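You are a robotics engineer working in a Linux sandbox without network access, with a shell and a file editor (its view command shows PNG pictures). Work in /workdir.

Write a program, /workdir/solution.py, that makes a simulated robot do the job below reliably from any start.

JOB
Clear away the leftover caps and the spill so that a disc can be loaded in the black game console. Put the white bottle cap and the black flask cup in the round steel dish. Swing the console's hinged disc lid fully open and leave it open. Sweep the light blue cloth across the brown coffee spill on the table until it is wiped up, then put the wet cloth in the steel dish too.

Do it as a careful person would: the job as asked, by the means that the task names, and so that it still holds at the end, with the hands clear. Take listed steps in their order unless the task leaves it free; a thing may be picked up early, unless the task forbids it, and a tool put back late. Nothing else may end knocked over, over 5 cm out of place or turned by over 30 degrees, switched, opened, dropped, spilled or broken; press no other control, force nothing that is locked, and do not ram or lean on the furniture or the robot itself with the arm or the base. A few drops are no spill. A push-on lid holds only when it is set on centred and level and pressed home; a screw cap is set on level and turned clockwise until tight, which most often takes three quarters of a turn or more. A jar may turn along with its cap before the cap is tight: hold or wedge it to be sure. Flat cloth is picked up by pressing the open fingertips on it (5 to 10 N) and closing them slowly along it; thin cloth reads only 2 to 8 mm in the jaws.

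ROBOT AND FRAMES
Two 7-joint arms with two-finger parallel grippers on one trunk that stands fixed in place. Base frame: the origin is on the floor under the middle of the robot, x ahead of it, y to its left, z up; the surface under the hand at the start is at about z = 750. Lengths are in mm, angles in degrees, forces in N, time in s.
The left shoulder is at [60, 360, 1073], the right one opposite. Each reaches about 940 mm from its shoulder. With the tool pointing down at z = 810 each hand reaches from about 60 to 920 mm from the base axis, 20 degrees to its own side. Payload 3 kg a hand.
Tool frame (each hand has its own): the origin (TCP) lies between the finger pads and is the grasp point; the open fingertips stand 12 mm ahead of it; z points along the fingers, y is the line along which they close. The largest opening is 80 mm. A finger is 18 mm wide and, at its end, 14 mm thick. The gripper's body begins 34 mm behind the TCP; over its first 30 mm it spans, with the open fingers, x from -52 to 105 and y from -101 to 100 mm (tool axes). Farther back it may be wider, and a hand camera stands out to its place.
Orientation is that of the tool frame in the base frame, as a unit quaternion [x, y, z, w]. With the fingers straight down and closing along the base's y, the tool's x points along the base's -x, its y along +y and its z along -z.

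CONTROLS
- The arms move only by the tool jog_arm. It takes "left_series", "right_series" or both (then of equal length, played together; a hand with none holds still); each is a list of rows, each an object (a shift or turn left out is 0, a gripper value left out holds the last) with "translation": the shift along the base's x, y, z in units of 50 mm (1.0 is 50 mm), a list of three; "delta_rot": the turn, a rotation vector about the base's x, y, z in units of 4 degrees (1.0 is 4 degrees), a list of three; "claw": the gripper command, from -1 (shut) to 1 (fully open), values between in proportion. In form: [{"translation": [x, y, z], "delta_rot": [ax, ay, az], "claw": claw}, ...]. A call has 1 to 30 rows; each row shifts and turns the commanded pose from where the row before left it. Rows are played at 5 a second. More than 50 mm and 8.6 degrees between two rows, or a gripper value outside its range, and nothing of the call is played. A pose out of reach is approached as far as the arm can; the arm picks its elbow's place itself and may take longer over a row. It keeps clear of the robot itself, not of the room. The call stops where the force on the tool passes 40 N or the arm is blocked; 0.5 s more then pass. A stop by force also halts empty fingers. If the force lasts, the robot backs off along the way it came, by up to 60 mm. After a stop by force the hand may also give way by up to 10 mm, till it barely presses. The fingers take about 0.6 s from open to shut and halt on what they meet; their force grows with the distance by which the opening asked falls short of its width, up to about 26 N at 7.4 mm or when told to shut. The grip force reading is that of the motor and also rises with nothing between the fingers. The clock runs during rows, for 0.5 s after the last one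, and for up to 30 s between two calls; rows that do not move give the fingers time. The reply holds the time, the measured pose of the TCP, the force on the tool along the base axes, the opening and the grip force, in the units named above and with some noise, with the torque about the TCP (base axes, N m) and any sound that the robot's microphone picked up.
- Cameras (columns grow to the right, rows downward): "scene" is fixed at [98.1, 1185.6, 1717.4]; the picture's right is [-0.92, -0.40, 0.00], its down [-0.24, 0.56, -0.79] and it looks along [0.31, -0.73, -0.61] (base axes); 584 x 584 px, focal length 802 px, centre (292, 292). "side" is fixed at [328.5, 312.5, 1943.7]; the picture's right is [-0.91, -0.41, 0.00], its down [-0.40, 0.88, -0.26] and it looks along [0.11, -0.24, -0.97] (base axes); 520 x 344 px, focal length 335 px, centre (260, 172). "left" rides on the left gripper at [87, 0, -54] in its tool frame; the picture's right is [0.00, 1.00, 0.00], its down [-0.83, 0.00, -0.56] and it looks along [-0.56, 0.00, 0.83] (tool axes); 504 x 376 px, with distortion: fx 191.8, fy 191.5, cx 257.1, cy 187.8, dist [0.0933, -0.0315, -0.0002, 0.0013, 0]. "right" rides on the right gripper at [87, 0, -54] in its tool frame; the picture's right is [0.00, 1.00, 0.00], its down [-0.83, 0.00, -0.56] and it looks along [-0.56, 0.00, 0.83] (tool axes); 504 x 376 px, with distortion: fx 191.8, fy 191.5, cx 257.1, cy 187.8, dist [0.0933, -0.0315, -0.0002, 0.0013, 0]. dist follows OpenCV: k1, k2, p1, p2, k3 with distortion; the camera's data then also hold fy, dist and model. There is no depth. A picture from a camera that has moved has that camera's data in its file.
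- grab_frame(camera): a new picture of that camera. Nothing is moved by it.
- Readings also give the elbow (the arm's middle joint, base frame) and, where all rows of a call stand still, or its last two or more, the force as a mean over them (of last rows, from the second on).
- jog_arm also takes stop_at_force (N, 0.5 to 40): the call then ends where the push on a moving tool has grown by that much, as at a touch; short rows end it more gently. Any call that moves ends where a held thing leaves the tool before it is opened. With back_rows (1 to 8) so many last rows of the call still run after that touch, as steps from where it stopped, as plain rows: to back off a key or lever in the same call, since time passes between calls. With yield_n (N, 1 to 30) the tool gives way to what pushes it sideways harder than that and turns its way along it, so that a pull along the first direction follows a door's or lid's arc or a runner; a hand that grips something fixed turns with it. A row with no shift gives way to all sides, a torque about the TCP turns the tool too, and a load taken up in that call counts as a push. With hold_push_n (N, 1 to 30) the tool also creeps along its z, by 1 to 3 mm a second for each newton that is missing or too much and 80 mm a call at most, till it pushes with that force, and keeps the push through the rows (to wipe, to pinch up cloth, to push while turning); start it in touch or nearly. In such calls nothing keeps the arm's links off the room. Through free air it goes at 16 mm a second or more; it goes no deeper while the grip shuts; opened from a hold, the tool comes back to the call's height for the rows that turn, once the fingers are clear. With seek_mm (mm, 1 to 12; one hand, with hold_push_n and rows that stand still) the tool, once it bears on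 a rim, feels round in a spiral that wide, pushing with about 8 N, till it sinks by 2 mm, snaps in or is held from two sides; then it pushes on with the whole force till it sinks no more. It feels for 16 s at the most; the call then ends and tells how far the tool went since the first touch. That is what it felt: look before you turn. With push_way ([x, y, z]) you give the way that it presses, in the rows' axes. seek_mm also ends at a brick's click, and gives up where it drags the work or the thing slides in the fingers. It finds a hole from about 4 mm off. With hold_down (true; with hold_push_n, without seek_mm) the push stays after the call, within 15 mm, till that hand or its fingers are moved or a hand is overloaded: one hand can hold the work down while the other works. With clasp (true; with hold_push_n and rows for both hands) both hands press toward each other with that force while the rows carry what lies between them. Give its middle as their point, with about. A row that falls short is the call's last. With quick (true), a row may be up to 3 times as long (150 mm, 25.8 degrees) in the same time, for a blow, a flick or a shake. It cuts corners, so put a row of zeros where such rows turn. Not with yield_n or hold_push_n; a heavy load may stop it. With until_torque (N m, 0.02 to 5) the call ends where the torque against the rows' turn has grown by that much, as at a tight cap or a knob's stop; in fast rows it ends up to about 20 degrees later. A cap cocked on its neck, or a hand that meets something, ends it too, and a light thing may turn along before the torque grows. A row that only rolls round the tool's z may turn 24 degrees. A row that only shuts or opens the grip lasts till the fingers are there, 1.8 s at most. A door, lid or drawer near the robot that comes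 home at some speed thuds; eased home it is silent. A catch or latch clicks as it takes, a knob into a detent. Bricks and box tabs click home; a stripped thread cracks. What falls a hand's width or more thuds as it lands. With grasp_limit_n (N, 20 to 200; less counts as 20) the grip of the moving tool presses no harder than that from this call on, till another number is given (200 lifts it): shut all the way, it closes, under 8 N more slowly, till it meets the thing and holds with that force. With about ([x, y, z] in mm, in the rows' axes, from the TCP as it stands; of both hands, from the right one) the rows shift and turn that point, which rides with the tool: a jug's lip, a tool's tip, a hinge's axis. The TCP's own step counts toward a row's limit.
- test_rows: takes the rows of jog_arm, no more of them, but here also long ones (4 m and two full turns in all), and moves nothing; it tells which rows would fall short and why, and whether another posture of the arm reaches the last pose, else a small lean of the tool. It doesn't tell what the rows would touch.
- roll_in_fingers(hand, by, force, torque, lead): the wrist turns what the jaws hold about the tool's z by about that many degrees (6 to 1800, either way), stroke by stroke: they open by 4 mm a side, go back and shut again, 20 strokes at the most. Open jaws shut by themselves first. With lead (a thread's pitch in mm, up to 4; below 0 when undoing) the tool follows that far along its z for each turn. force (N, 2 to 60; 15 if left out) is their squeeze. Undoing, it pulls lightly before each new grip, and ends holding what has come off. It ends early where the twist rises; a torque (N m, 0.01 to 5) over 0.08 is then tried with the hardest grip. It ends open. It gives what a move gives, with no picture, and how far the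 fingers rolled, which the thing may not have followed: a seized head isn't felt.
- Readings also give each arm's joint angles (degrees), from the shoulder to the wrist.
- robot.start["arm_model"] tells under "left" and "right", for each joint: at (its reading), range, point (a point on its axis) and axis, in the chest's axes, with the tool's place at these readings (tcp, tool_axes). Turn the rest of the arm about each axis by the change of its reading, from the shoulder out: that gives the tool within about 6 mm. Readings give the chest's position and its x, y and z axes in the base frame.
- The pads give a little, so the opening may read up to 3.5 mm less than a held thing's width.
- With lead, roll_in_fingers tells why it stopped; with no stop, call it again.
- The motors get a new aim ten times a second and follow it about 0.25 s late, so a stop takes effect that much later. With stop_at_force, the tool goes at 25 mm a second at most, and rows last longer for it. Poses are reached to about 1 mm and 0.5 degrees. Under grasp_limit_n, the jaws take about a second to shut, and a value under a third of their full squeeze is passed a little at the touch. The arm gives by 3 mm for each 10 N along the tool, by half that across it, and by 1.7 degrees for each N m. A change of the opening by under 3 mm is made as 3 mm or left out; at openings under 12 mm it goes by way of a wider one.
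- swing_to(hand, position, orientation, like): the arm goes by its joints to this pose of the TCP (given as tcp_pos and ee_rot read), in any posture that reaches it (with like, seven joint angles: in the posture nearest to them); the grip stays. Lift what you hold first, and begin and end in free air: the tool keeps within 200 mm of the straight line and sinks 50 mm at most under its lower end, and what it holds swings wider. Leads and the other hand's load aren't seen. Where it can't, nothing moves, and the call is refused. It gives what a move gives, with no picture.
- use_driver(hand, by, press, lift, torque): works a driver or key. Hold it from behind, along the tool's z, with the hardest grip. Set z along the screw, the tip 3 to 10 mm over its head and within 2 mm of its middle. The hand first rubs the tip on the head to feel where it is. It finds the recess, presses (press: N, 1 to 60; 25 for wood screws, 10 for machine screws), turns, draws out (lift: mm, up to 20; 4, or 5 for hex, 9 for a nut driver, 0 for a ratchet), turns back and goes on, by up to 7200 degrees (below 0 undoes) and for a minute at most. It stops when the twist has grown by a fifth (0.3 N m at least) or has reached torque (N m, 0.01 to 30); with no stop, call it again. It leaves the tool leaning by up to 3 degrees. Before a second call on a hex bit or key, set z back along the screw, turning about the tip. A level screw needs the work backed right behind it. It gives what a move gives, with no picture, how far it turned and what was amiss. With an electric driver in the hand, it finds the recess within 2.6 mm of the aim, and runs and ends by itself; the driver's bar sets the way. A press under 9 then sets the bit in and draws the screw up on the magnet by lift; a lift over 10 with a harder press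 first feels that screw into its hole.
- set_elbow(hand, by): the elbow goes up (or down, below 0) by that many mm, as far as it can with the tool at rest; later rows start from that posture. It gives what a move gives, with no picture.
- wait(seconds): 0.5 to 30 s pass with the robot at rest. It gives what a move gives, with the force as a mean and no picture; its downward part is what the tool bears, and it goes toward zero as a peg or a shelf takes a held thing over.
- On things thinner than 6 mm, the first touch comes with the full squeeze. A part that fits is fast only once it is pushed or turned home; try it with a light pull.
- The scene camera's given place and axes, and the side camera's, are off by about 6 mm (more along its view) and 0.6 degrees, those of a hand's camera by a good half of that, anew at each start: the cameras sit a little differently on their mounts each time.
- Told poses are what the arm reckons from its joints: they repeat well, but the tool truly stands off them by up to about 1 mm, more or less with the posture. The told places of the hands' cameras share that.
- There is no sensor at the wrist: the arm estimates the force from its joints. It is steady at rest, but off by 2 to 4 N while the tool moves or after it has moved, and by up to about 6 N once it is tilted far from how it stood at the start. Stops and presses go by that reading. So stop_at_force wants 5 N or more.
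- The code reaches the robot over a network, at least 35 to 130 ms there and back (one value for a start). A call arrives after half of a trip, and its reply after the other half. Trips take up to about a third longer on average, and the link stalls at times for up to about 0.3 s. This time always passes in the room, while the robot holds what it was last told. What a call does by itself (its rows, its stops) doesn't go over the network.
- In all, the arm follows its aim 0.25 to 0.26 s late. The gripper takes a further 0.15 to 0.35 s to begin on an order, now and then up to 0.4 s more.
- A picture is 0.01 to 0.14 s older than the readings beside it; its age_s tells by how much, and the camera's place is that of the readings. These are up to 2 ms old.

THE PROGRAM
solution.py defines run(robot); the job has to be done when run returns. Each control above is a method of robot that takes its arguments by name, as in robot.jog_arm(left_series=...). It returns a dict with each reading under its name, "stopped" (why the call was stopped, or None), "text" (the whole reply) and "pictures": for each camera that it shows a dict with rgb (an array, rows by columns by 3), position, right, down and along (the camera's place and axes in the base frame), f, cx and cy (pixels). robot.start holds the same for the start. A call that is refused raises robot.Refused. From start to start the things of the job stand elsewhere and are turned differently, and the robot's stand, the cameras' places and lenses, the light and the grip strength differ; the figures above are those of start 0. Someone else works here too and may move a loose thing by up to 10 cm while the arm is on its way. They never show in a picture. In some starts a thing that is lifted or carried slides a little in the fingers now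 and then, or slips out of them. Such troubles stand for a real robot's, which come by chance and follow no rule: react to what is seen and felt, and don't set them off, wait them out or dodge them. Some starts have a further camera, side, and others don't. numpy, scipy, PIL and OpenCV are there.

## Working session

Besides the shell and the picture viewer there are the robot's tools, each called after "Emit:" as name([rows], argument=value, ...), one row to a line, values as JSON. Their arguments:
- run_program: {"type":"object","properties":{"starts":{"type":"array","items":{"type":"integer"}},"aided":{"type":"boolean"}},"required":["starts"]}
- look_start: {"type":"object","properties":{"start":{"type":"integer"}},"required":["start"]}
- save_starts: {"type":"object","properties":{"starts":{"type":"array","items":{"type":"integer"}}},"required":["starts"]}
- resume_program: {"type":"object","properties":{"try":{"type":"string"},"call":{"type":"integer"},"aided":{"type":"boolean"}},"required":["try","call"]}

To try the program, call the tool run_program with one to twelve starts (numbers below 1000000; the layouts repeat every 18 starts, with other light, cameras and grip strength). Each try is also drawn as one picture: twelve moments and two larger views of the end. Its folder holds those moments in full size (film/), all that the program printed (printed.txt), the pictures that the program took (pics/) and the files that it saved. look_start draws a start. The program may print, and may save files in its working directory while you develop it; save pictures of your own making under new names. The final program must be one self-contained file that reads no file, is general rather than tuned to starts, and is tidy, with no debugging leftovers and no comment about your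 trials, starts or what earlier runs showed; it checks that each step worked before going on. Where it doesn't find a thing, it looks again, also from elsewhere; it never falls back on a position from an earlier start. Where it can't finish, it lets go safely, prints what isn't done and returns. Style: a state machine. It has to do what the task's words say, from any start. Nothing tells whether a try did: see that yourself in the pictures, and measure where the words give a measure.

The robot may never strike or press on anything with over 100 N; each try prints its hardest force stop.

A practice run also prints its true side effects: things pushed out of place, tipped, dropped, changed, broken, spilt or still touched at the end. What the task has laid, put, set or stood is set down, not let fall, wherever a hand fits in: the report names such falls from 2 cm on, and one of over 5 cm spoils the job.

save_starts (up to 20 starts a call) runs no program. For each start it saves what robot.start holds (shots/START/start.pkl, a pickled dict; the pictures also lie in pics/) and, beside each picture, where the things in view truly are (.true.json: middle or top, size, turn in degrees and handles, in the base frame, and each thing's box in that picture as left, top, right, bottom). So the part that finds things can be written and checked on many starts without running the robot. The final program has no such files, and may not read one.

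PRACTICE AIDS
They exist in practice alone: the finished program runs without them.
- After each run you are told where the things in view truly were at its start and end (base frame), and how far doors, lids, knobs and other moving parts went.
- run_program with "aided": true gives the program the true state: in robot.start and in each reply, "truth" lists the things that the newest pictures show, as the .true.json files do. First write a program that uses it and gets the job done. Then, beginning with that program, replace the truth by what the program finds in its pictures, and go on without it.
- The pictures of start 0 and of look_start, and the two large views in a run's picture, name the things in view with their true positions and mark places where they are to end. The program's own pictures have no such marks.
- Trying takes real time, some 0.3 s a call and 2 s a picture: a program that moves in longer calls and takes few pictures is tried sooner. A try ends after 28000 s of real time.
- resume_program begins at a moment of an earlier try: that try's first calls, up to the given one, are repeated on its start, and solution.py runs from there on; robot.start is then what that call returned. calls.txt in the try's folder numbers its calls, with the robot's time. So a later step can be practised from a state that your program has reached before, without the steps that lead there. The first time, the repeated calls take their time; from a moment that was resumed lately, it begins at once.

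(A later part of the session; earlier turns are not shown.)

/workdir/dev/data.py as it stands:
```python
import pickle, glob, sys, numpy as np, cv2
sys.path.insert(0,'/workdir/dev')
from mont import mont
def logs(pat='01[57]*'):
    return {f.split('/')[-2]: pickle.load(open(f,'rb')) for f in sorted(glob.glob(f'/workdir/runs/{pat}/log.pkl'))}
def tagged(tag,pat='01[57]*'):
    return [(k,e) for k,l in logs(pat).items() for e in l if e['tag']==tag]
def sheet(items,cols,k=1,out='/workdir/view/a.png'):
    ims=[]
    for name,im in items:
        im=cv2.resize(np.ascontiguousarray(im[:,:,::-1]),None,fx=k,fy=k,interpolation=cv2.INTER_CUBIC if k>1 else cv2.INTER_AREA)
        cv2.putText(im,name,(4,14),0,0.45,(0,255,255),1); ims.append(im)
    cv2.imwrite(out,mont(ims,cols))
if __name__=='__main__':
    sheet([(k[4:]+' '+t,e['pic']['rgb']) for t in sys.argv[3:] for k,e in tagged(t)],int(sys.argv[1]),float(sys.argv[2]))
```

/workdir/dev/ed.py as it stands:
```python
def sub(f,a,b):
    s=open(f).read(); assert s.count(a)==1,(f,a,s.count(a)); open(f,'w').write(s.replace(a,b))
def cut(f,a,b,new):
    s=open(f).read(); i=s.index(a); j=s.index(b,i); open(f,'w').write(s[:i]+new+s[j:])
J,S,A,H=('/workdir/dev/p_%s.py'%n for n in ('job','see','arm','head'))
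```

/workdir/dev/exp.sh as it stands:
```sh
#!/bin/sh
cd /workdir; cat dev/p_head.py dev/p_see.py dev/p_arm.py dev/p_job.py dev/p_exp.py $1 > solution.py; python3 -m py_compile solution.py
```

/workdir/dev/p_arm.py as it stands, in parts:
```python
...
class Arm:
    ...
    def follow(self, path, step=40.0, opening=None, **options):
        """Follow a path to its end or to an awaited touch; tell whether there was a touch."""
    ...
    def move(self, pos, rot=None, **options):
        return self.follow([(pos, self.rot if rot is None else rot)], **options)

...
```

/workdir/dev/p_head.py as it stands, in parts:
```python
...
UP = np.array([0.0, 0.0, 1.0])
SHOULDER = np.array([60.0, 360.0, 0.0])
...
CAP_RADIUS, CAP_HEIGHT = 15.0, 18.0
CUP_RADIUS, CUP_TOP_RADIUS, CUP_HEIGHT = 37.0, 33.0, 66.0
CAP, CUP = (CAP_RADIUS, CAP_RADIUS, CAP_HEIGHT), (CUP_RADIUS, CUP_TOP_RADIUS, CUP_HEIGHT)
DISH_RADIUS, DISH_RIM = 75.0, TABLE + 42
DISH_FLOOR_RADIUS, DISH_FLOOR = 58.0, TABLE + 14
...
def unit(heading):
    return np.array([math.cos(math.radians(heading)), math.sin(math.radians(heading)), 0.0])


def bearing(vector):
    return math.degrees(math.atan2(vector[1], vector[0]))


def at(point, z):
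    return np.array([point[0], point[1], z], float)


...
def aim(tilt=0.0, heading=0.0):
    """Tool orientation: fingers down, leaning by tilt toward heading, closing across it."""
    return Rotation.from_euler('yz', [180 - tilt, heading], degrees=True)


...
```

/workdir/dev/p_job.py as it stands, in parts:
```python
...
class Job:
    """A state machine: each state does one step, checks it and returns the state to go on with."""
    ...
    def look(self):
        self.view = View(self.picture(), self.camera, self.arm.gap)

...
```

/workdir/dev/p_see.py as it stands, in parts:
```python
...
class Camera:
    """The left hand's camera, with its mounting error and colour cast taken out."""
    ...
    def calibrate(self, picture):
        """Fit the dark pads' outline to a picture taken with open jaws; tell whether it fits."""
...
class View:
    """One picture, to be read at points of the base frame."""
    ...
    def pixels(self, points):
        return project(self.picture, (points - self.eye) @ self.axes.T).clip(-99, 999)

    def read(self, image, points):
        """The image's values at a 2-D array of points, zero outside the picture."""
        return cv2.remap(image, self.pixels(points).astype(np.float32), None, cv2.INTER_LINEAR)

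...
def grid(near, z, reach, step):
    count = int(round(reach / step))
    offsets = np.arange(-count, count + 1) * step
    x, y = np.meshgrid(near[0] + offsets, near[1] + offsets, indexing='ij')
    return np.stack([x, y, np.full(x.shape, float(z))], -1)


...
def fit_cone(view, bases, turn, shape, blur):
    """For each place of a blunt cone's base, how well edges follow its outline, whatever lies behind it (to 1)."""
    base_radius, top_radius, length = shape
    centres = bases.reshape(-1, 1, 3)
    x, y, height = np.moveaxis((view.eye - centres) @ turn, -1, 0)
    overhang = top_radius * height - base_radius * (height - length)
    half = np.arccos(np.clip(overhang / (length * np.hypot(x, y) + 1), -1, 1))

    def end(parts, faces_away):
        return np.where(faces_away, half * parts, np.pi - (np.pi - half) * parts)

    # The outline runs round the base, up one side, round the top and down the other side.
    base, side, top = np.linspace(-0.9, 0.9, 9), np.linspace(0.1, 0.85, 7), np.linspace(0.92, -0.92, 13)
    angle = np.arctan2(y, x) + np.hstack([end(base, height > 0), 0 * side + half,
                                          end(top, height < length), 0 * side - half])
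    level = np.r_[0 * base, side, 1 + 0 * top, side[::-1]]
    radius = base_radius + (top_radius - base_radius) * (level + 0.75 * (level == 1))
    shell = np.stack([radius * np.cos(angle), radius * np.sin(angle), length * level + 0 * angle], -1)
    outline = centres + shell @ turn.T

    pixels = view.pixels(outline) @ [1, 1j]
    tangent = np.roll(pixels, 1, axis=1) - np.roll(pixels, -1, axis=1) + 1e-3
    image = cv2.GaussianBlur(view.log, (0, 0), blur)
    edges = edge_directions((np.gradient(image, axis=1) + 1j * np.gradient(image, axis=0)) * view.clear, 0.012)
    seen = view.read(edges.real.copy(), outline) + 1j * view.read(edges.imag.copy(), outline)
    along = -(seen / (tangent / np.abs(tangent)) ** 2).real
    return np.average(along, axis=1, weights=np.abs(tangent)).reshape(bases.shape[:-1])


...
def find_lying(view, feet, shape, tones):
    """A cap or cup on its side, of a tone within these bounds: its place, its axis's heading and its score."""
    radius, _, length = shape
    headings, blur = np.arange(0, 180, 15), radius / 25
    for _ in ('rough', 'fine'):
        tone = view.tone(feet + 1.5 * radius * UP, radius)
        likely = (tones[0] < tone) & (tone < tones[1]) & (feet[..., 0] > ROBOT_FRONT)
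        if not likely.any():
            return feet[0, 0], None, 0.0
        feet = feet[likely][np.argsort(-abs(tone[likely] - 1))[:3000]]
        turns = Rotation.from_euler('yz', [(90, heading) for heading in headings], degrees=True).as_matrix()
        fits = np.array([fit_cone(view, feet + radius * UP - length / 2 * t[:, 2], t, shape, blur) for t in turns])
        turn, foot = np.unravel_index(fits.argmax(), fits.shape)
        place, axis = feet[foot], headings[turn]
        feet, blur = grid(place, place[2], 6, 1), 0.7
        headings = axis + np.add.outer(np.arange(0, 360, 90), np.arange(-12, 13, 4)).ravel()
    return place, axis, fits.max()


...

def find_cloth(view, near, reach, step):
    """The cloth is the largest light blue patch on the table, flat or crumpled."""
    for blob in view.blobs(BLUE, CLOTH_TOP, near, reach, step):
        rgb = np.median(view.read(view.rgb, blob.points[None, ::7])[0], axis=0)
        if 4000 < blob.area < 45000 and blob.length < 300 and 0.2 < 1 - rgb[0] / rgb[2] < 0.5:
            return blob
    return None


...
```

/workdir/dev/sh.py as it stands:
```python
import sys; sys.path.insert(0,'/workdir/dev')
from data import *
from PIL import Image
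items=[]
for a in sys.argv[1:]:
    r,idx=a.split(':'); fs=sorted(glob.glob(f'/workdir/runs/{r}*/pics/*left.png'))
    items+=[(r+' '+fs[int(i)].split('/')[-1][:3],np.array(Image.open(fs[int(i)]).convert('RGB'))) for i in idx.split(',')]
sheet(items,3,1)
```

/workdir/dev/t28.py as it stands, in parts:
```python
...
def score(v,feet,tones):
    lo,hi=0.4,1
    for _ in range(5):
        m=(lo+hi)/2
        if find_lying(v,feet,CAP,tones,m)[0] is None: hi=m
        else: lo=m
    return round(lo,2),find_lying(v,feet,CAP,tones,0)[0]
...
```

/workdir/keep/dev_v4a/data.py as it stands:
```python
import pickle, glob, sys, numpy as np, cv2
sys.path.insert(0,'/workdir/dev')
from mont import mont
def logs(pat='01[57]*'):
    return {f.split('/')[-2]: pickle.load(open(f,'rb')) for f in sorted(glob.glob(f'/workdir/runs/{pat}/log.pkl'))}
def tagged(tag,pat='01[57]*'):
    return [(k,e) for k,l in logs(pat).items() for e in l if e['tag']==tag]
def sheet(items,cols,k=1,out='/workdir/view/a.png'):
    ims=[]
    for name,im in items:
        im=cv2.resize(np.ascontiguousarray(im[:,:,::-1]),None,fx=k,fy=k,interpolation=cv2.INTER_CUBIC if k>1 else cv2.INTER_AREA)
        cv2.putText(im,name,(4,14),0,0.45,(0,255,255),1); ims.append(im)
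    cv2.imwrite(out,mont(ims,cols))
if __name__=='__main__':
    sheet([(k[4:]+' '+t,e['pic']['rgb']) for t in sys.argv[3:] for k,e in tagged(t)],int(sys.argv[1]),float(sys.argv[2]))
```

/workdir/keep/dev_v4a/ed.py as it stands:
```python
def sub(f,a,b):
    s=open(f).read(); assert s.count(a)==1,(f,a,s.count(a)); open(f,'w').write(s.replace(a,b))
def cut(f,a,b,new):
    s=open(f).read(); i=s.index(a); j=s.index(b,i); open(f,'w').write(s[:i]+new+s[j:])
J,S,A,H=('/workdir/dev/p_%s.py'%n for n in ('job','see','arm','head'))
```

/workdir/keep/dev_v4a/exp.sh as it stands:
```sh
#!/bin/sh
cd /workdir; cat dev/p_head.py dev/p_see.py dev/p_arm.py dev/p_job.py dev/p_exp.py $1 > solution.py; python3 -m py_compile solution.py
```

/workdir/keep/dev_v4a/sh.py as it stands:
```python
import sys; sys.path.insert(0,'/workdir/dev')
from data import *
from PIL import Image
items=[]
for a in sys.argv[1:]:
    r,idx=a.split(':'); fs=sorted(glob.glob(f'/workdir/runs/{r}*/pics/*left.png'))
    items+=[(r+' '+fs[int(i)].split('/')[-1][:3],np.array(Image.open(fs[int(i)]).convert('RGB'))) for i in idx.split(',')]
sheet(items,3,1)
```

View /workdir/view/a.png

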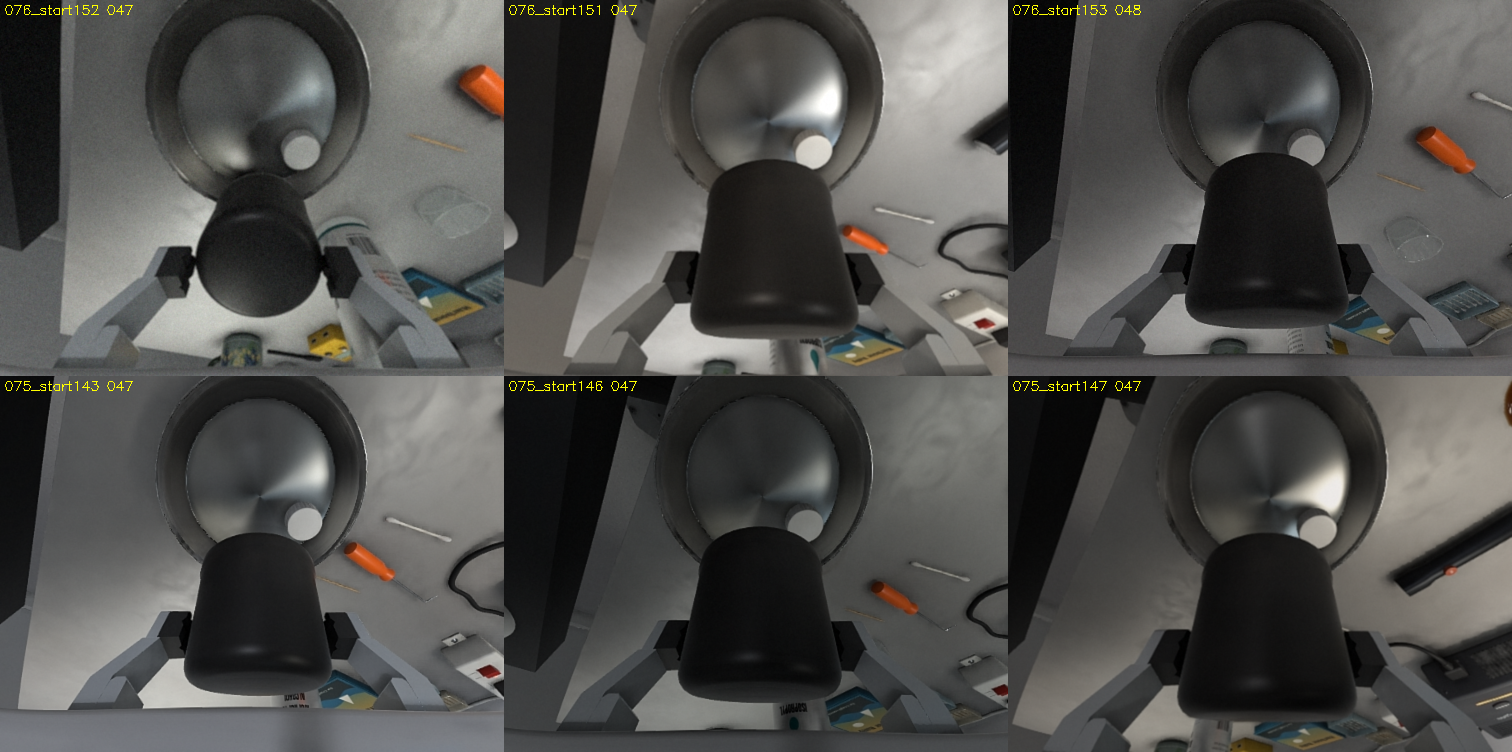

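```bash
cd /workdir && cat dev/p_exp.py; cat dev/t1.py | head -20; cat runs/076_start152/pics/047_left.json | head -c 900; cat > dev/e15.py <<'E'
def run(robot):
    job = Job(robot); arm = job.arm; arm.opening = 0
    print(arm.pos, arm.gap, arm.rot.as_euler('yzx', degrees=True))
    dish = np.array([357., -162, 0]); heading = bearing(dish - SHOULDER)
    spot = dish - 26 * unit(heading + 15)
    arm.follow([(at(spot, DISH_RIM + 77), aim(15, heading))], step=25); job.look()
    print(arm.move(at(spot, DISH_FLOOR + 59), step=10, stop_at_force=9), arm.pos, arm.gap)
    job.look(); robot.grab_frame(camera='scene')
    r = robot.wait(seconds=0.5); print(r['left_force'], r['left_moment'], [t for t in r['truth'] if 'cup' in str(t)])
E
dev/exp.sh dev/e15.py
```

```text
# ---- experiment harness
import pickle, glob, json, os
from PIL import Image
CORNER = 40
def restore(robot, only=''):
    job = Job(robot); best = None
    for f in sorted(glob.glob('/workdir/runs/*/log.pkl')):
        if f.split('/')[-2] < '018' or only not in f: continue
        l = pickle.load(open(f, 'rb'))
        if not l or l[0]['tag'] != 'prepare': continue
        for i, e in enumerate(l):
            d = np.linalg.norm(e['pos'] - job.arm.pos)
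            if best is None or d < best[0]: best = (d, f, l, i)
    d, f, l, i = best; print('restored', f.split('/')[-2], i, l[i]['tag'], round(d, 2))
    job.camera.calibrate(l[0]['pic']); job.places = dict(l[i]['places'])
    e = [e for e in l[:i + 1] if e['found'].get('console') is not None][-1]
    job.console = find_console(View(e['pic'], job.camera, e['gap']), e['found']['console'], 140, 0.6)
    job.free_side = bearing(job.places['dish'] - SHOULDER)
    if job.arm.gap < 78: job.arm.opening = 0
    job.name = f.split('/')[-2][-3:]
    return job
def snap(job, name, cam='scene'):
    p = job.robot.grab_frame(camera=cam)['pictures'][cam]
    pickle.dump(dict(pic=p, pos=job.arm.pos, quat=job.arm.rot.as_quat(), places=job.places), open(f'{name}.pkl', 'wb'))
def top(job, name):
    d = job.sight('dish'); v = job.view
    im = v.read(v.rgb, grid(d, DISH_RIM, 130, 0.7))[::-1, ::-1]
    im = np.ascontiguousarray(np.clip(im * (170 / np.percentile(im, 90)), 0, 255).astype(np.uint8))
    cv2.circle(im, (im.shape[1] // 2,) * 2, 107, (255, 255, 0), 1)
    pts = np.vstack([b.points for b in v.blobs(BLUE, DISH_RIM, d, 150, 2)]) - d; r = np.linalg.norm(pts[:, :2], axis=1)
    text = '%s %s in %d out %d max %d' % (job.name, name, 4 * (r < 78).sum(), 4 * (r >= 78).sum(), r.max()); print(text)
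    cv2.putText(im, text, (4, 14), 0, 0.5, (255, 255, 0), 1); Image.fromarray(im).save(f'top_{name}.png')

def which(robot, starts, batch='040'):
    p = np.array(robot.start['left_tcp_pos']); rgb = robot.start['pictures']['left']['rgb'].astype(float)
    def d(s):
        l = pickle.load(open(f'/workdir/runs/{batch}_start{s}/log.pkl', 'rb'))
        return min(np.abs(e['pic']['rgb'] - rgb).mean() for e in l)
    return min(starts, key=d)
import sys,time; sys.path.insert(0,'/workdir/dev')
from data import *
exec(open('/workdir/dev/p_head.py').read()+open('/workdir/dev/p_see.py').read())
np.set_printoptions(precision=1,suppress=True,linewidth=200)
def cams():
    for k,l in logs().items():
        E={e['tag']:e for e in l}; cam=Camera(); ok=cam.calibrate(E['survey']['pic']); yield k,E,cam,ok
def V(E,t,cam): return View(E[t]['pic'],cam,E[t]['gap'])
def tr(E,t,n): return np.array(E[t]['truth'][n]['centre'],float)
def con(E): return Console(np.array(E['survey']['truth']['disc lid']['handles'][0])+[4.,0,2],0)
def floors(E,near,reach,step,dish=None):
    p=grid(near,TABLE,reach,step); c=con(E); p[c.covers(p),2]=CONSOLE_TOP; p[c.covers(p,LID_OUTLINE),2]=LID_TOP
    D=tr(E,'survey','steel parts dish'); p[np.hypot(p[...,0]-D[0],p[...,1]-D[1])<62,2]=DISH_FLOOR
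    return p
{"position": [333.8, -120.2, 930.4], "right": [0.8677, 0.4971, 0.0008], "down": [0.4107, -0.7179, 0.562], "along": [0.2799, -0.4873, -0.8271], "f": 191.8, "cx": 257.1, "cy": 187.8, "fy": 191.5, "dist": [0.0933, -0.0315, -0.0002, 0.0013, 0], "model": "radial", "age_s": 0.046}
```

Emit:
resume_program(try="076_start152", call=38, aided=true)

```text
start 152: the program ran to its end; ended at 66 s after 6 calls; force stops 0; side effects: flask/cap is still touched; picture: runs/077_start152/film.png
truly, at the start (base frame, mm): bottle cap middle [750.0, 170.0, 819.0], turned -90.0 degrees; steel parts dish middle [357.0, -162.0, 771.0], turned -171.0 degrees; flask cup middle [820.0, 220.0, 844.0], turned -90.0 degrees; disc lid middle [796.0, 203.0, 809.0], turned to -0.0 degrees (shut 0.0, open 100.0); microfibre cloth middle [350.0, 428.0, 753.0], its own corners [[254.0, 511.0, 754.0], [266.0, 333.0, 753.0], [445.0, 345.0, 755.0], [434.0, 524.0, 753.0]], 100% lying open; alcohol bottle middle [527.0, -238.0, 846.0], turned -38.0 degrees; hook pick middle [545.0, -55.0, 758.0], turned 1.0 degrees; small glass dish middle [575.0, -145.0, 767.0], turned -90.0 degrees; wooden toothpick middle [515.0, -102.0, 751.0], turned 13.0 degrees; cotton bud middle [520.0, -8.0, 752.0], turned 17.0 degrees; console power plug middle [657.0, 52.0, 779.0], turned -90.0 degrees; torch button middle [495.0, 120.0, 770.0], slid to -0.0 (shut 0.0, open 2.0); console power button middle [722.0, 66.0, 807.0], slid to -0.0 (shut 0.0, open 2.0); console power cord middle [692.0, -4.0, 763.0]; pocket torch middle [495.0, 135.0, 760.0], turned -90.0 degrees; power strip switch middle [772.0, -75.0, 783.0], turned to 12.0 degrees (shut -12.0, open 12.0)
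truly, at the end (base frame, mm): bottle cap middle [402.0, -163.0, 773.0], turned -103.0 degrees; steel parts dish middle [358.0, -161.0, 771.0], turned -173.0 degrees; flask cup middle [352.0, -165.0, 813.0], turned -140.0 degrees; disc lid middle [796.0, 203.0, 809.0], turned to -0.0 degrees (shut 0.0, open 100.0); microfibre cloth middle [350.0, 428.0, 753.0], its own corners [[254.0, 511.0, 754.0], [266.0, 333.0, 753.0], [445.0, 345.0, 755.0], [434.0, 524.0, 753.0]], 100% lying open; wooden toothpick middle [515.0, -102.0, 751.0], turned 13.0 degrees; hook pick middle [545.0, -55.0, 758.0], turned 1.0 degrees; alcohol bottle middle [527.0, -238.0, 846.0], turned -38.0 degrees; cotton bud middle [520.0, -8.0, 752.0], turned 17.0 degrees; small glass dish middle [575.0, -145.0, 767.0], turned -90.0 degrees; pocket torch middle [495.0, 135.0, 760.0], turned -90.0 degrees; flowered mug middle [559.0, -620.0, 802.0], turned -132.0 degrees; console power plug middle [657.0, 52.0, 779.0], turned -90.0 degrees; console power cord middle [692.0, -4.0, 763.0]; console power button middle [722.0, 66.0, 807.0], slid to -0.0 (shut 0.0, open 2.0); power strip switch middle [772.0, -75.0, 783.0], turned to 12.0 degrees (shut -12.0, open 12.0)
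truly, parts that move: disc lid turns from 0 (shut) to 100 (open) degrees: -0 at the start, -0 to -0 on the way, -0 at the end; torch button slides from 0 (shut) to 2 (open) mm: -0 at the start, -0 to -0 on the way, -0 at the end; console power button slides from 0 (shut) to 2 (open) mm: -0 at the start, -0 to -0 on the way, -0 at the end; power strip switch turns from -12 (shut) to 12 (open) degrees: 12 at the start, 12 to 12 on the way, 12 at the end; blue case lid turns from 0 (shut) to 178 (open) degrees: -0 at the start, -0 to -0 on the way, -0 at the end; monitor power button slides from 0 (shut) to 2 (open) mm: -0 at the start, -0 to -0 on the way, -0 at the end
[ 377.6 -195.4  876.6] 66.5 [180.         -60.25720048   0.        ]
True [ 339.  -143.3  844.8] 66.5
[0.5, -0.3, -1.6] [0.07, 0.05, 0.17] [{'name': 'flask cup', 'centre': [352.0, -165.0, 813.0], 'size': [74.0, 72.0, 66.0], 'yaw': -140.0, 'tilt': 33, 'foot_top_z': [763.0, 863.0]}]
```

View /workdir/runs/076_start148/film.png

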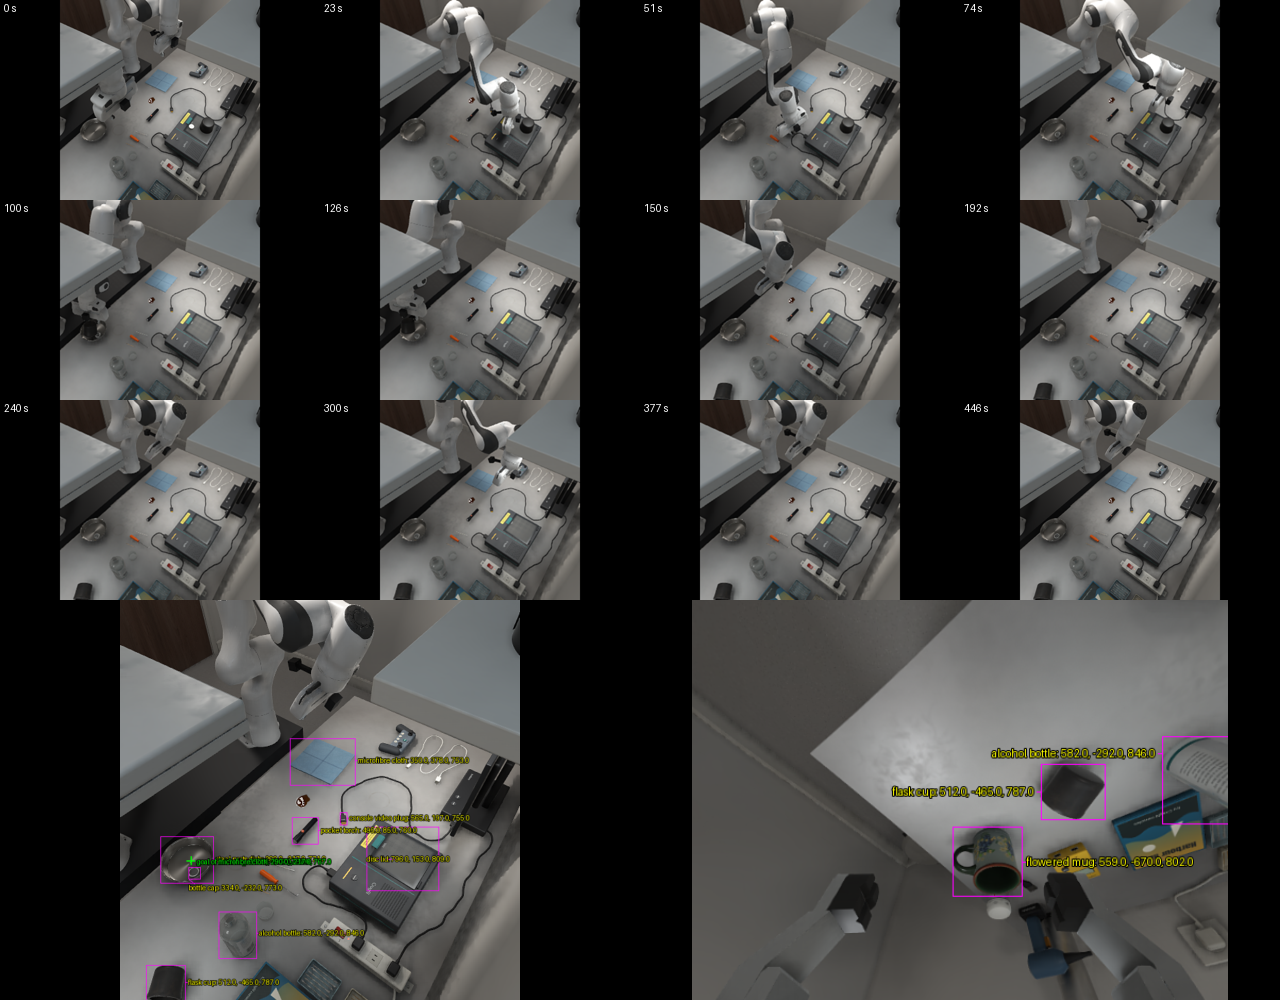

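```bash
cd /workdir && ls runs/076_start148/pics | grep left.png | head -24| tr '\n' ' '; echo; sed -n 14,62p runs/076_start148/calls.txt | tr '\n' ';'; python3 dev/sh.py 076_start148:10,11,12,13,14,15; grep -l "put_cup: stopped" runs/*/printed.txt | tr '\n' ' '; echo; grep -h "put_cup: stopped" runs/*/printed.txt | cut -c1-40 | tr '\n' ';'
```

```text
000_left.png 004_left.png 006_left.png 009_left.png 011_left.png 014_left.png 017_left.png 030_left.png 032_left.png 036_left.png 045_left.png 054_left.png 056_left.png 060_left.png 069_left.png 075_left.png 081_left.png 087_left.png 093_left.png 099_left.png 105_left.png 116_left.png 118_left.png 120_left.png 
14 20.3 s grab_frame;15 22.8 s jog_arm;16 24.7 s jog_arm;17 26.4 s jog_arm;18 27.5 s jog_arm;19 30.4 s jog_arm;20 31.2 s jog_arm;21 32.5 s jog_arm;22 37.3 s jog_arm;23 39.4 s jog_arm;24 39.5 s grab_frame;25 41.0 s jog_arm;26 41.1 s grab_frame;27 41.7 s test_rows;28 44.3 s jog_arm;29 44.5 s grab_frame;30 47.0 s jog_arm;31 49.0 s jog_arm;32 50.9 s jog_arm;33 52.0 s jog_arm;34 54.6 s jog_arm;35 56.9 s jog_arm;36 57.0 s grab_frame;37 59.4 s jog_arm;38 61.6 s jog_arm;39 63.5 s jog_arm;40 64.7 s jog_arm;41 66.0 s jog_arm;42 69.2 s jog_arm;43 69.3 s grab_frame;44 73.6 s jog_arm;45 73.8 s grab_frame;46 74.3 s test_rows;47 76.3 s jog_arm;48 76.4 s grab_frame;49 78.0 s jog_arm;50 81.0 s jog_arm;51 82.7 s jog_arm;52 83.8 s jog_arm;53 88.3 s jog_arm;54 90.5 s jog_arm;55 90.7 s grab_frame;56 92.0 s jog_arm;57 94.0 s jog_arm;58 95.0 s jog_arm;59 96.5 s jog_arm;60 96.6 s grab_frame;61 97.9 s jog_arm;62 99.9 s jog_arm;runs/019_start109/printed.txt runs/058_start121/printed.txt runs/058_start127/printed.txt runs/058_start128/printed.txt runs/076_start148/printed.txt 
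put_cup: stopped in row 6 (left hand): t;put_cup: stopped in row 6 (left hand): t;put_cup: stopped in row 9 (left hand): t;put_cup: stopped in row 8 (left hand): t;put_cup: stopped in row 4 (left hand): t;
```

View /workdir/view/a.png

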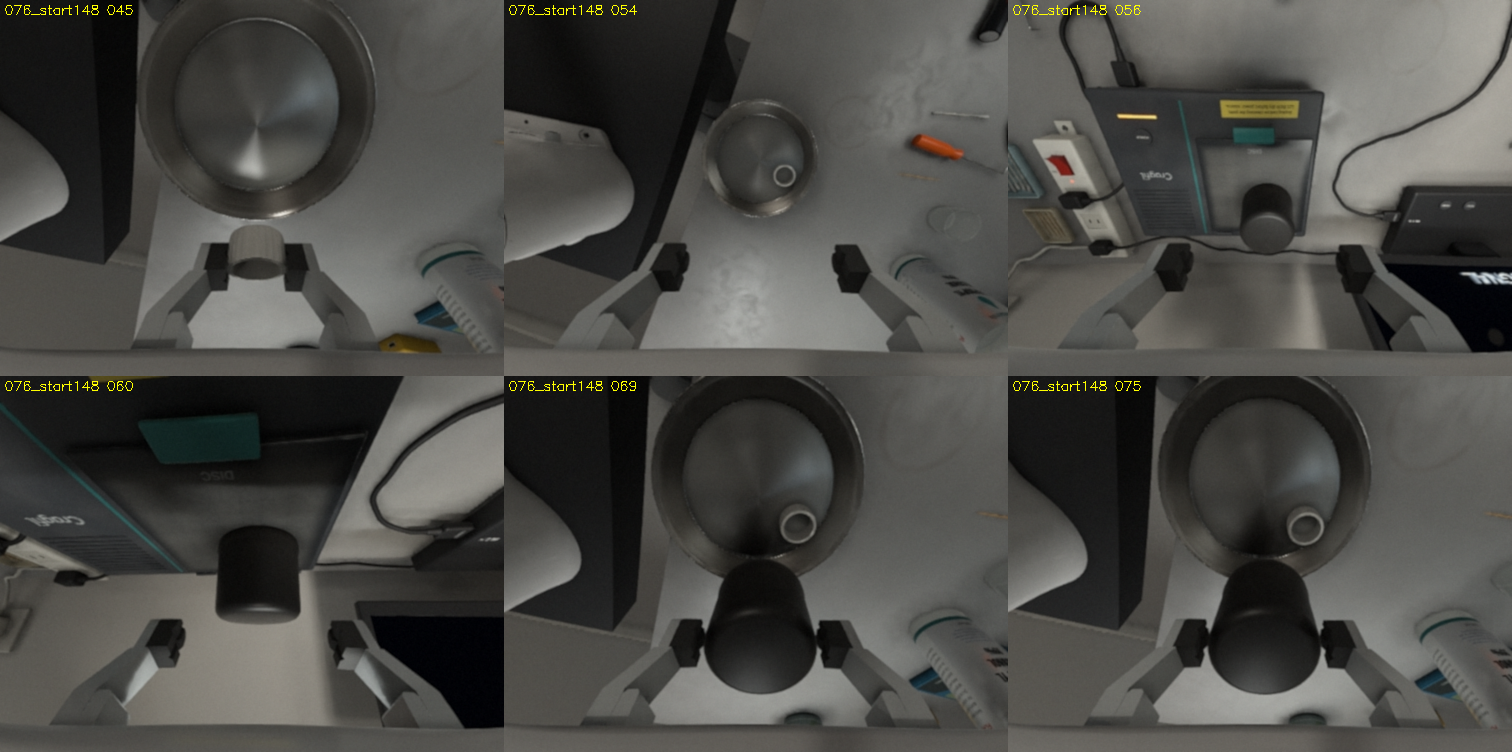

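```bash
cd /workdir && cat dev/data.py; python3 - <<'E'
exec(open('/workdir/dev/ed.py').read())
sub(S,"""def find_cloth(view""",'''def find_held_cup(view, pos, rot):
    """Where the cup's middle hangs, in the tool's axes, how far it has pivoted between the pads, and the score."""
    middle, pivot = np.array([0.0, 0.0, 20.0]), 0
    for reach, step, swing, blur in ((27, 3, np.arange(-180, 180, 9), 2.5), (4, 1, np.arange(-8, 9, 2), 1.0)):
        middles = (middle + grid((0, 0), 0, reach, step)[..., [0, 2, 1]]).reshape(-1, 3)
        turns = (rot * Rotation.from_euler('y', 180 + pivot + swing[:, None], degrees=True)).as_matrix()
        fits = np.array([fit_cone(view, pos + rot.apply(middles) - CUP_HEIGHT / 2 * turn[:, 2], turn, CUP, blur)
                         for turn in turns])
        turn, place = np.unravel_index(fits.argmax(), fits.shape)
        middle, pivot = middles[place], pivot + swing[turn]
    return middle, pivot, fits.max()


def find_cloth(view''')
E
cat > dev/t60.py <<'E'
exec(open('/workdir/dev/t1.py').read())
from PIL import Image
import re
M=np.array([[0,1,0],[-.829,0,-.559],[-.559,0,.829]])
def load(f):
    p=json.load(open(f[:-3]+'json')); p['rgb']=np.array(Image.open(f).convert('RGB')); return p
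def pose(p):
    R=Rotation.from_matrix(np.array([p['right'],p['down'],p['along']]).T@M); return np.array(p['position'])-R.apply([87,0,-54]),R
cases=[]
for r in sorted(glob.glob('/workdir/runs/07[456]*')):
    fs=sorted(glob.glob(r+'/pics/*left.png')); cam=None; n=0
    for f in fs[2:]:
        p=json.load(open(f[:-3]+'json')); pos,R=pose(p)
        if abs(pos[2]-877)<3 and R.apply(UP)[2]<-.999:
            if cam is None: cam=Camera(); cam.calibrate(load(fs[1]))
            n+=1
            if n<3 or n==7: cases.append((r[-12:]+f[-13:-9],View(load(f),cam,68),pos,R))
for k,l in logs('0[4-7]*').items():
    es=[e for e in l if e['tag'].startswith('put_cup') and e['gap']>60 and e['gap']<78]
    if es and l[0]['tag']=='prepare':
        cam=Camera(); cam.calibrate(l[0]['pic'])
        for e in es[:3]: cases.append((k+' %.1f'%e['gap'],View(e['pic'],cam,e['gap']),e['pos'],Rotation.from_quat(e['quat'])))
out=[]
for k,v,pos,R in cases:
    t=time.time(); m,pv,s=find_held_cup(v,pos,R); out.append(f'{k[4:]} {m[0]:.0f} {m[2]:.0f} {pv} {s:.2f}')
print(' | '.join(out), time.time()-t)
E
python3 dev/t60.py
```

```text
import pickle, glob, sys, numpy as np, cv2
sys.path.insert(0,'/workdir/dev')
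from mont import mont
def logs(pat='01[57]*'):
    return {f.split('/')[-2]: pickle.load(open(f,'rb')) for f in sorted(glob.glob(f'/workdir/runs/{pat}/log.pkl'))}
def tagged(tag,pat='01[57]*'):
    return [(k,e) for k,l in logs(pat).items() for e in l if e['tag']==tag]
def sheet(items,cols,k=1,out='/workdir/view/a.png'):
    ims=[]
    for name,im in items:
        im=cv2.resize(np.ascontiguousarray(im[:,:,::-1]),None,fx=k,fy=k,interpolation=cv2.INTER_CUBIC if k>1 else cv2.INTER_AREA)
        cv2.putText(im,name,(4,14),0,0.45,(0,255,255),1); ims.append(im)
    cv2.imwrite(out,mont(ims,cols))
if __name__=='__main__':
    sheet([(k[4:]+' '+t,e['pic']['rgb']) for t in sys.argv[3:] for k,e in tagged(t)],int(sys.argv[1]),float(sys.argv[2]))Traceback (most recent call last):
  File "/workdir/dev/t60.py", line 13, in <module>
    p=json.load(open(f[:-3]+'json')); pos,R=pose(p)
      ^^^^
NameError: name 'json' is not defined. Did you forget to import 'json'?
```

```bash
cd /workdir && sed -i 's/^import re$/import re, json/' dev/t60.py && python3 dev/t60.py
```

```text
start136/047 1 16 11 0.61 | start137/046 2 14 11 0.64 | start138/047 4 13 20 0.61 | start139/043 1 16 18 0.58 | start140/047 1 13 18 0.58 | start141/047 0 18 25 0.62 | start142/050 -1 18 24 0.63 | start143/047 -7 25 22 0.62 | start144/047 4 11 19 0.61 | start145/047 3 12 16 0.65 | start146/047 2 18 25 0.61 | start147/047 0 17 11 0.61 | start148/069 -23 35 -22 0.66 | start148/075 -23 35 -22 0.66 | start148/105 -27 34 -23 0.62 | start149/046 -1 19 23 0.64 | start150/047 1 15 23 0.60 | start151/047 -2 20 13 0.61 | start152/047 -15 35 -20 0.56 | start152/053 -16 35 -21 0.55 | start152/083 -14 38 -15 0.64 | start153/048 -1 22 17 0.60 | start116 73.3 1 16 20 0.61 | start118 73.4 1 25 -140 0.59 | start119 72.2 -3 16 13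 0.65 | start120 73.5 0 13 15 0.61 | start130 73.4 -2 17 21 0.64 | start121 73.2 0 12 25 0.54 | start121 73.2 0 26 -83 0.55 | start121 73.2 1 8 15 0.59 | start122 73.4 0 16 18 0.62 | start123 73.5 -2 22 21 0.62 | start124 73.5 0 15 20 0.62 | start125 73.4 1 17 22 0.62 | start126 73.3 -1 17 21 0.62 | start127 71.8 -6 19 -148 0.63 | start128 73.1 -9 23 14 0.60 | start129 73.4 0 14 20 0.61 | start131 73.5 3 14 18 0.62 | start132 73.3 3 16 25 0.63 | start133 73.4 3 13 14 0.62 | start134 73.5 3 15 16 0.58 | start135 73.5 -3 20 25 0.64 0.30368518829345703
```

```bash
cd /workdir && cat > dev/t61.py <<'E'
src=open('/workdir/dev/t60.py').read(); exec(src[:src.index('out=[]')])
import pickle; pickle.dump([(k,dict(pic=v.picture,axes=v.axes,eye=v.eye,rgb=v.rgb),pos,R) for k,v,pos,R in cases],open('/workdir/dev/held.pkl','wb'))
items=[]
for k,v,pos,R in cases:
    if not any(s in k for s in ('136','143','148/069','152/047','118','127','125','144')): continue
    m,pv,s=find_held_cup(v,pos,R)
    im=np.clip((v.rgb/255)**.55*255,0,255).astype(np.uint8).copy()
    for (m,pv),col in (((m,pv),(255,0,0)),((np.array([3.4,0,12.6]),15),(0,255,0))):
        T=(R*Rotation.from_euler('y',180+pv,degrees=True)).as_matrix(); c=pos+R.apply(m)
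        for h,r in ((-33,37),(33,33)):
            P=np.array([c+T@[r*np.cos(a),r*np.sin(a),h] for a in np.linspace(0,6.28,50)])
            for u in v.pixels(P): im[int(np.clip(u[1],0,375)),int(np.clip(u[0],0,503))]=col
    items.append((k[4:],im[130:376,150:360]))
sheet(items,4,1.6)
E
python3 dev/t61.py
```

```text
(no output)
```

View /workdir/view/a.png

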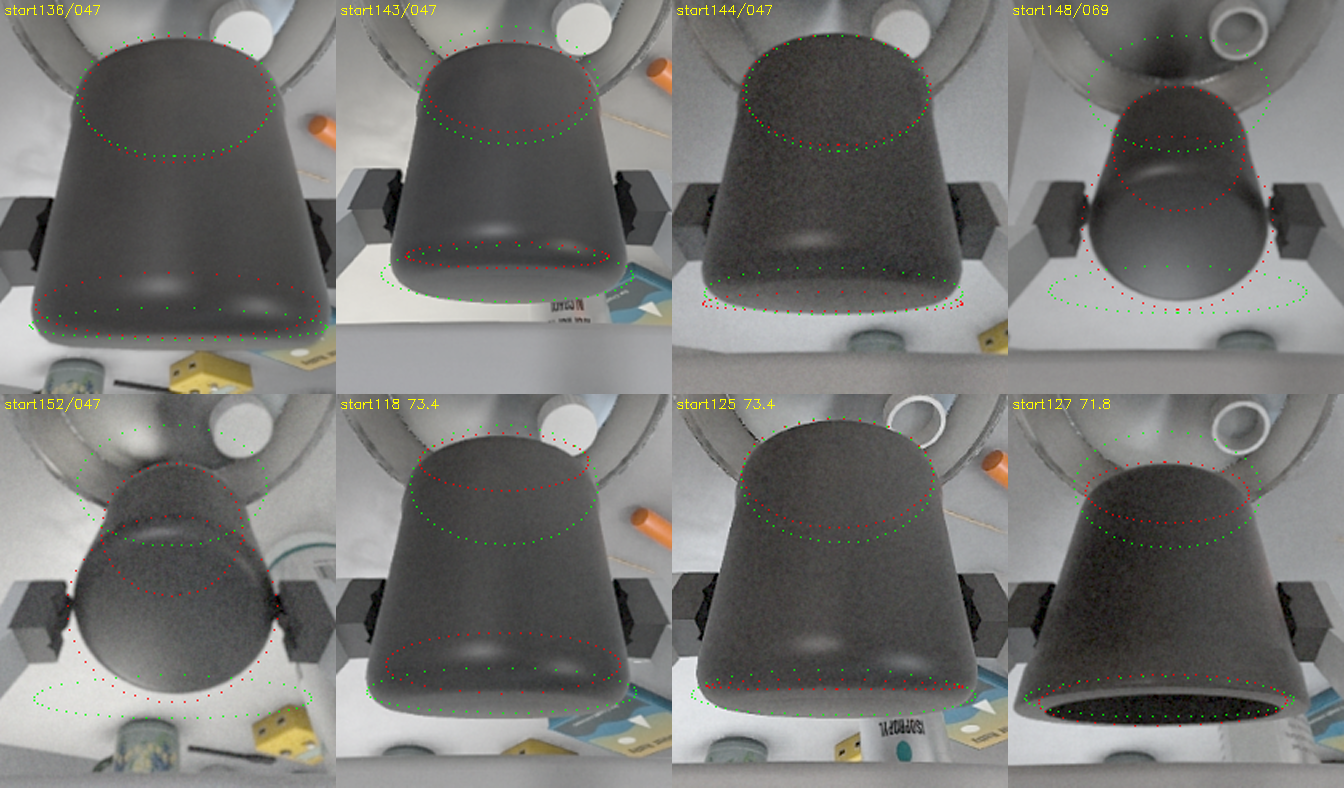

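```bash
cd /workdir && grep -n "CUP_TOP_RADIUS\|= shape" dev/p_*.py; python3 - <<'E'
exec(open('/workdir/dev/ed.py').read())
sub(S,"    base_radius, top_radius, length = shape\n","    base_radius, top_radius, face_radius, length = shape\n")
sub(S,"radius = base_radius + (top_radius - base_radius) * (level + 0.75 * (level == 1))","radius = np.where(level == 1, face_radius, base_radius + (top_radius - base_radius) * level)")
sub(S,"    radius, _, length = shape\n","    radius, _, _, length = shape\n")
sub(S,"turn, CUP, blur)\n                         for turn","turn, HELD_CUP, blur)\n                         for turn")
sub(H,"""CUP_RADIUS, CUP_TOP_RADIUS, CUP_HEIGHT = 37.0, 33.0, 66.0
CAP, CUP = (CAP_RADIUS, CAP_RADIUS, CAP_HEIGHT), (CUP_RADIUS, CUP_TOP_RADIUS, CUP_HEIGHT)
""","""CUP_RADIUS, CUP_HEIGHT = 37.0, 66.0
CAP = (CAP_RADIUS, CAP_RADIUS, CAP_RADIUS, CAP_HEIGHT)    # radii of the base, the wall's top and the face; length
CUP = (CUP_RADIUS, 33.0, 30.0, CUP_HEIGHT)
HELD_CUP = (CUP_RADIUS, 36.0, 31.0, CUP_HEIGHT)
""")
E
cat > dev/t62.py <<'E'
src=open('/workdir/dev/t60.py').read(); exec(src[:src.index('out=[]')])
from multiprocessing import Pool
def ev(sh):
    global HELD_CUP
    HELD_CUP=sh; N=[]; odd=[]
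    for k,v,pos,R in cases:
        m,pv,s=find_held_cup(v,pos,R)
        if any(x in k for x in ('148/069','152/047','127')): odd.append(f'{k[9:12]}: {m[0]:.0f} {m[2]:.0f} {pv} {s:.2f}')
        elif '148' not in k and '152' not in k: N.append((m[0],m[2],(pv-15+45)%90-45,s*100))
    N=np.array(N); return f'{sh} med {np.median(N,0)} sd {N.std(0)} maxdev {abs(N-np.median(N,0)).max(0)} {odd}'
cv2.setNumThreads(1)
with Pool(4) as p:
    for r in p.map(ev,[(37,33,30,66),(37,36,31,66),(37,36,33,66),(37,35,31,66),(37,35,33,66),(37,34,32,66),(37,35,33,64),(37,36,34,64)]): print(r)
E
python3 dev/t62.py
```

```text
dev/p_head.py:24:CUP_RADIUS, CUP_TOP_RADIUS, CUP_HEIGHT = 37.0, 33.0, 66.0
dev/p_head.py:25:CAP, CUP = (CAP_RADIUS, CAP_RADIUS, CAP_HEIGHT), (CUP_RADIUS, CUP_TOP_RADIUS, CUP_HEIGHT)
dev/p_see.py:211:    base_radius, top_radius, length = shape
dev/p_see.py:247:    radius, _, length = shape
(37, 33, 30, 66) med [ 0.  16.   4.5 61.3] sd [2.7 4.1 5.8 2.4] maxdev [ 9.  10.  20.5  7.2] ['148: -23 35 -22 0.66', '152: -15 35 -20 0.56', '127: -6 19 -148 0.63']
(37, 36, 31, 66) med [ 0.  17.   5.5 61.8] sd [3.1 4.5 5.1 2.3] maxdev [10.  15.  13.5  6.4] ['148: -27 38 -18 0.64', '152: -23 39 -7 0.57', '127: -10 24 -152 0.58']
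(37, 36, 33, 66) med [ 0.  18.   6.  61.2] sd [3.3 4.4 6.8 2.9] maxdev [10.  14.  18.  10.5] ['148: -31 41 -14 0.64', '152: -24 40 -5 0.56', '127: -10 21 -158 0.63']
(37, 35, 31, 66) med [ 0.  17.   6.  61.6] sd [2.5 3.5 3.9 2.2] maxdev [ 8.   9.  12.   5.1] ['148: -26 37 -20 0.65', '152: -22 39 -9 0.56', '127: -7 19 -150 0.60']
(37, 35, 33, 66) med [ 0.  17.5  6.5 61. ] sd [3.3 4.3 6.4 3.3] maxdev [ 9.  11.5 17.5 11.8] ['148: -29 40 -14 0.64', '152: -23 40 -7 0.55', '127: -10 21 -158 0.63']
(37, 34, 32, 66) med [ 1.  17.   8.  60.9] sd [2.8 4.1 7.1 2.2] maxdev [ 8.   9.  16.   4.9] ['148: -28 39 -16 0.65', '152: -20 38 -15 0.53', '127: -9 20 -158 0.62']
(37, 35, 33, 64) med [ 0.  16.   3.  61.1] sd [4.1 7.4 5.8 3.6] maxdev [15.  31.  16.  12.7] ['148: -28 38 -14 0.65', '152: -18 37 -16 0.56', '127: -9 21 -158 0.61']
(37, 36, 34, 64) med [ 0.5 16.   3.  60.6] sd [3.5 6.3 6.1 3.5] maxdev [ 9.5 28.  14.  12. ] ['148: -31 42 175 0.63', '152: -20 39 -15 0.56', '127: -11 23 -160 0.63']
```

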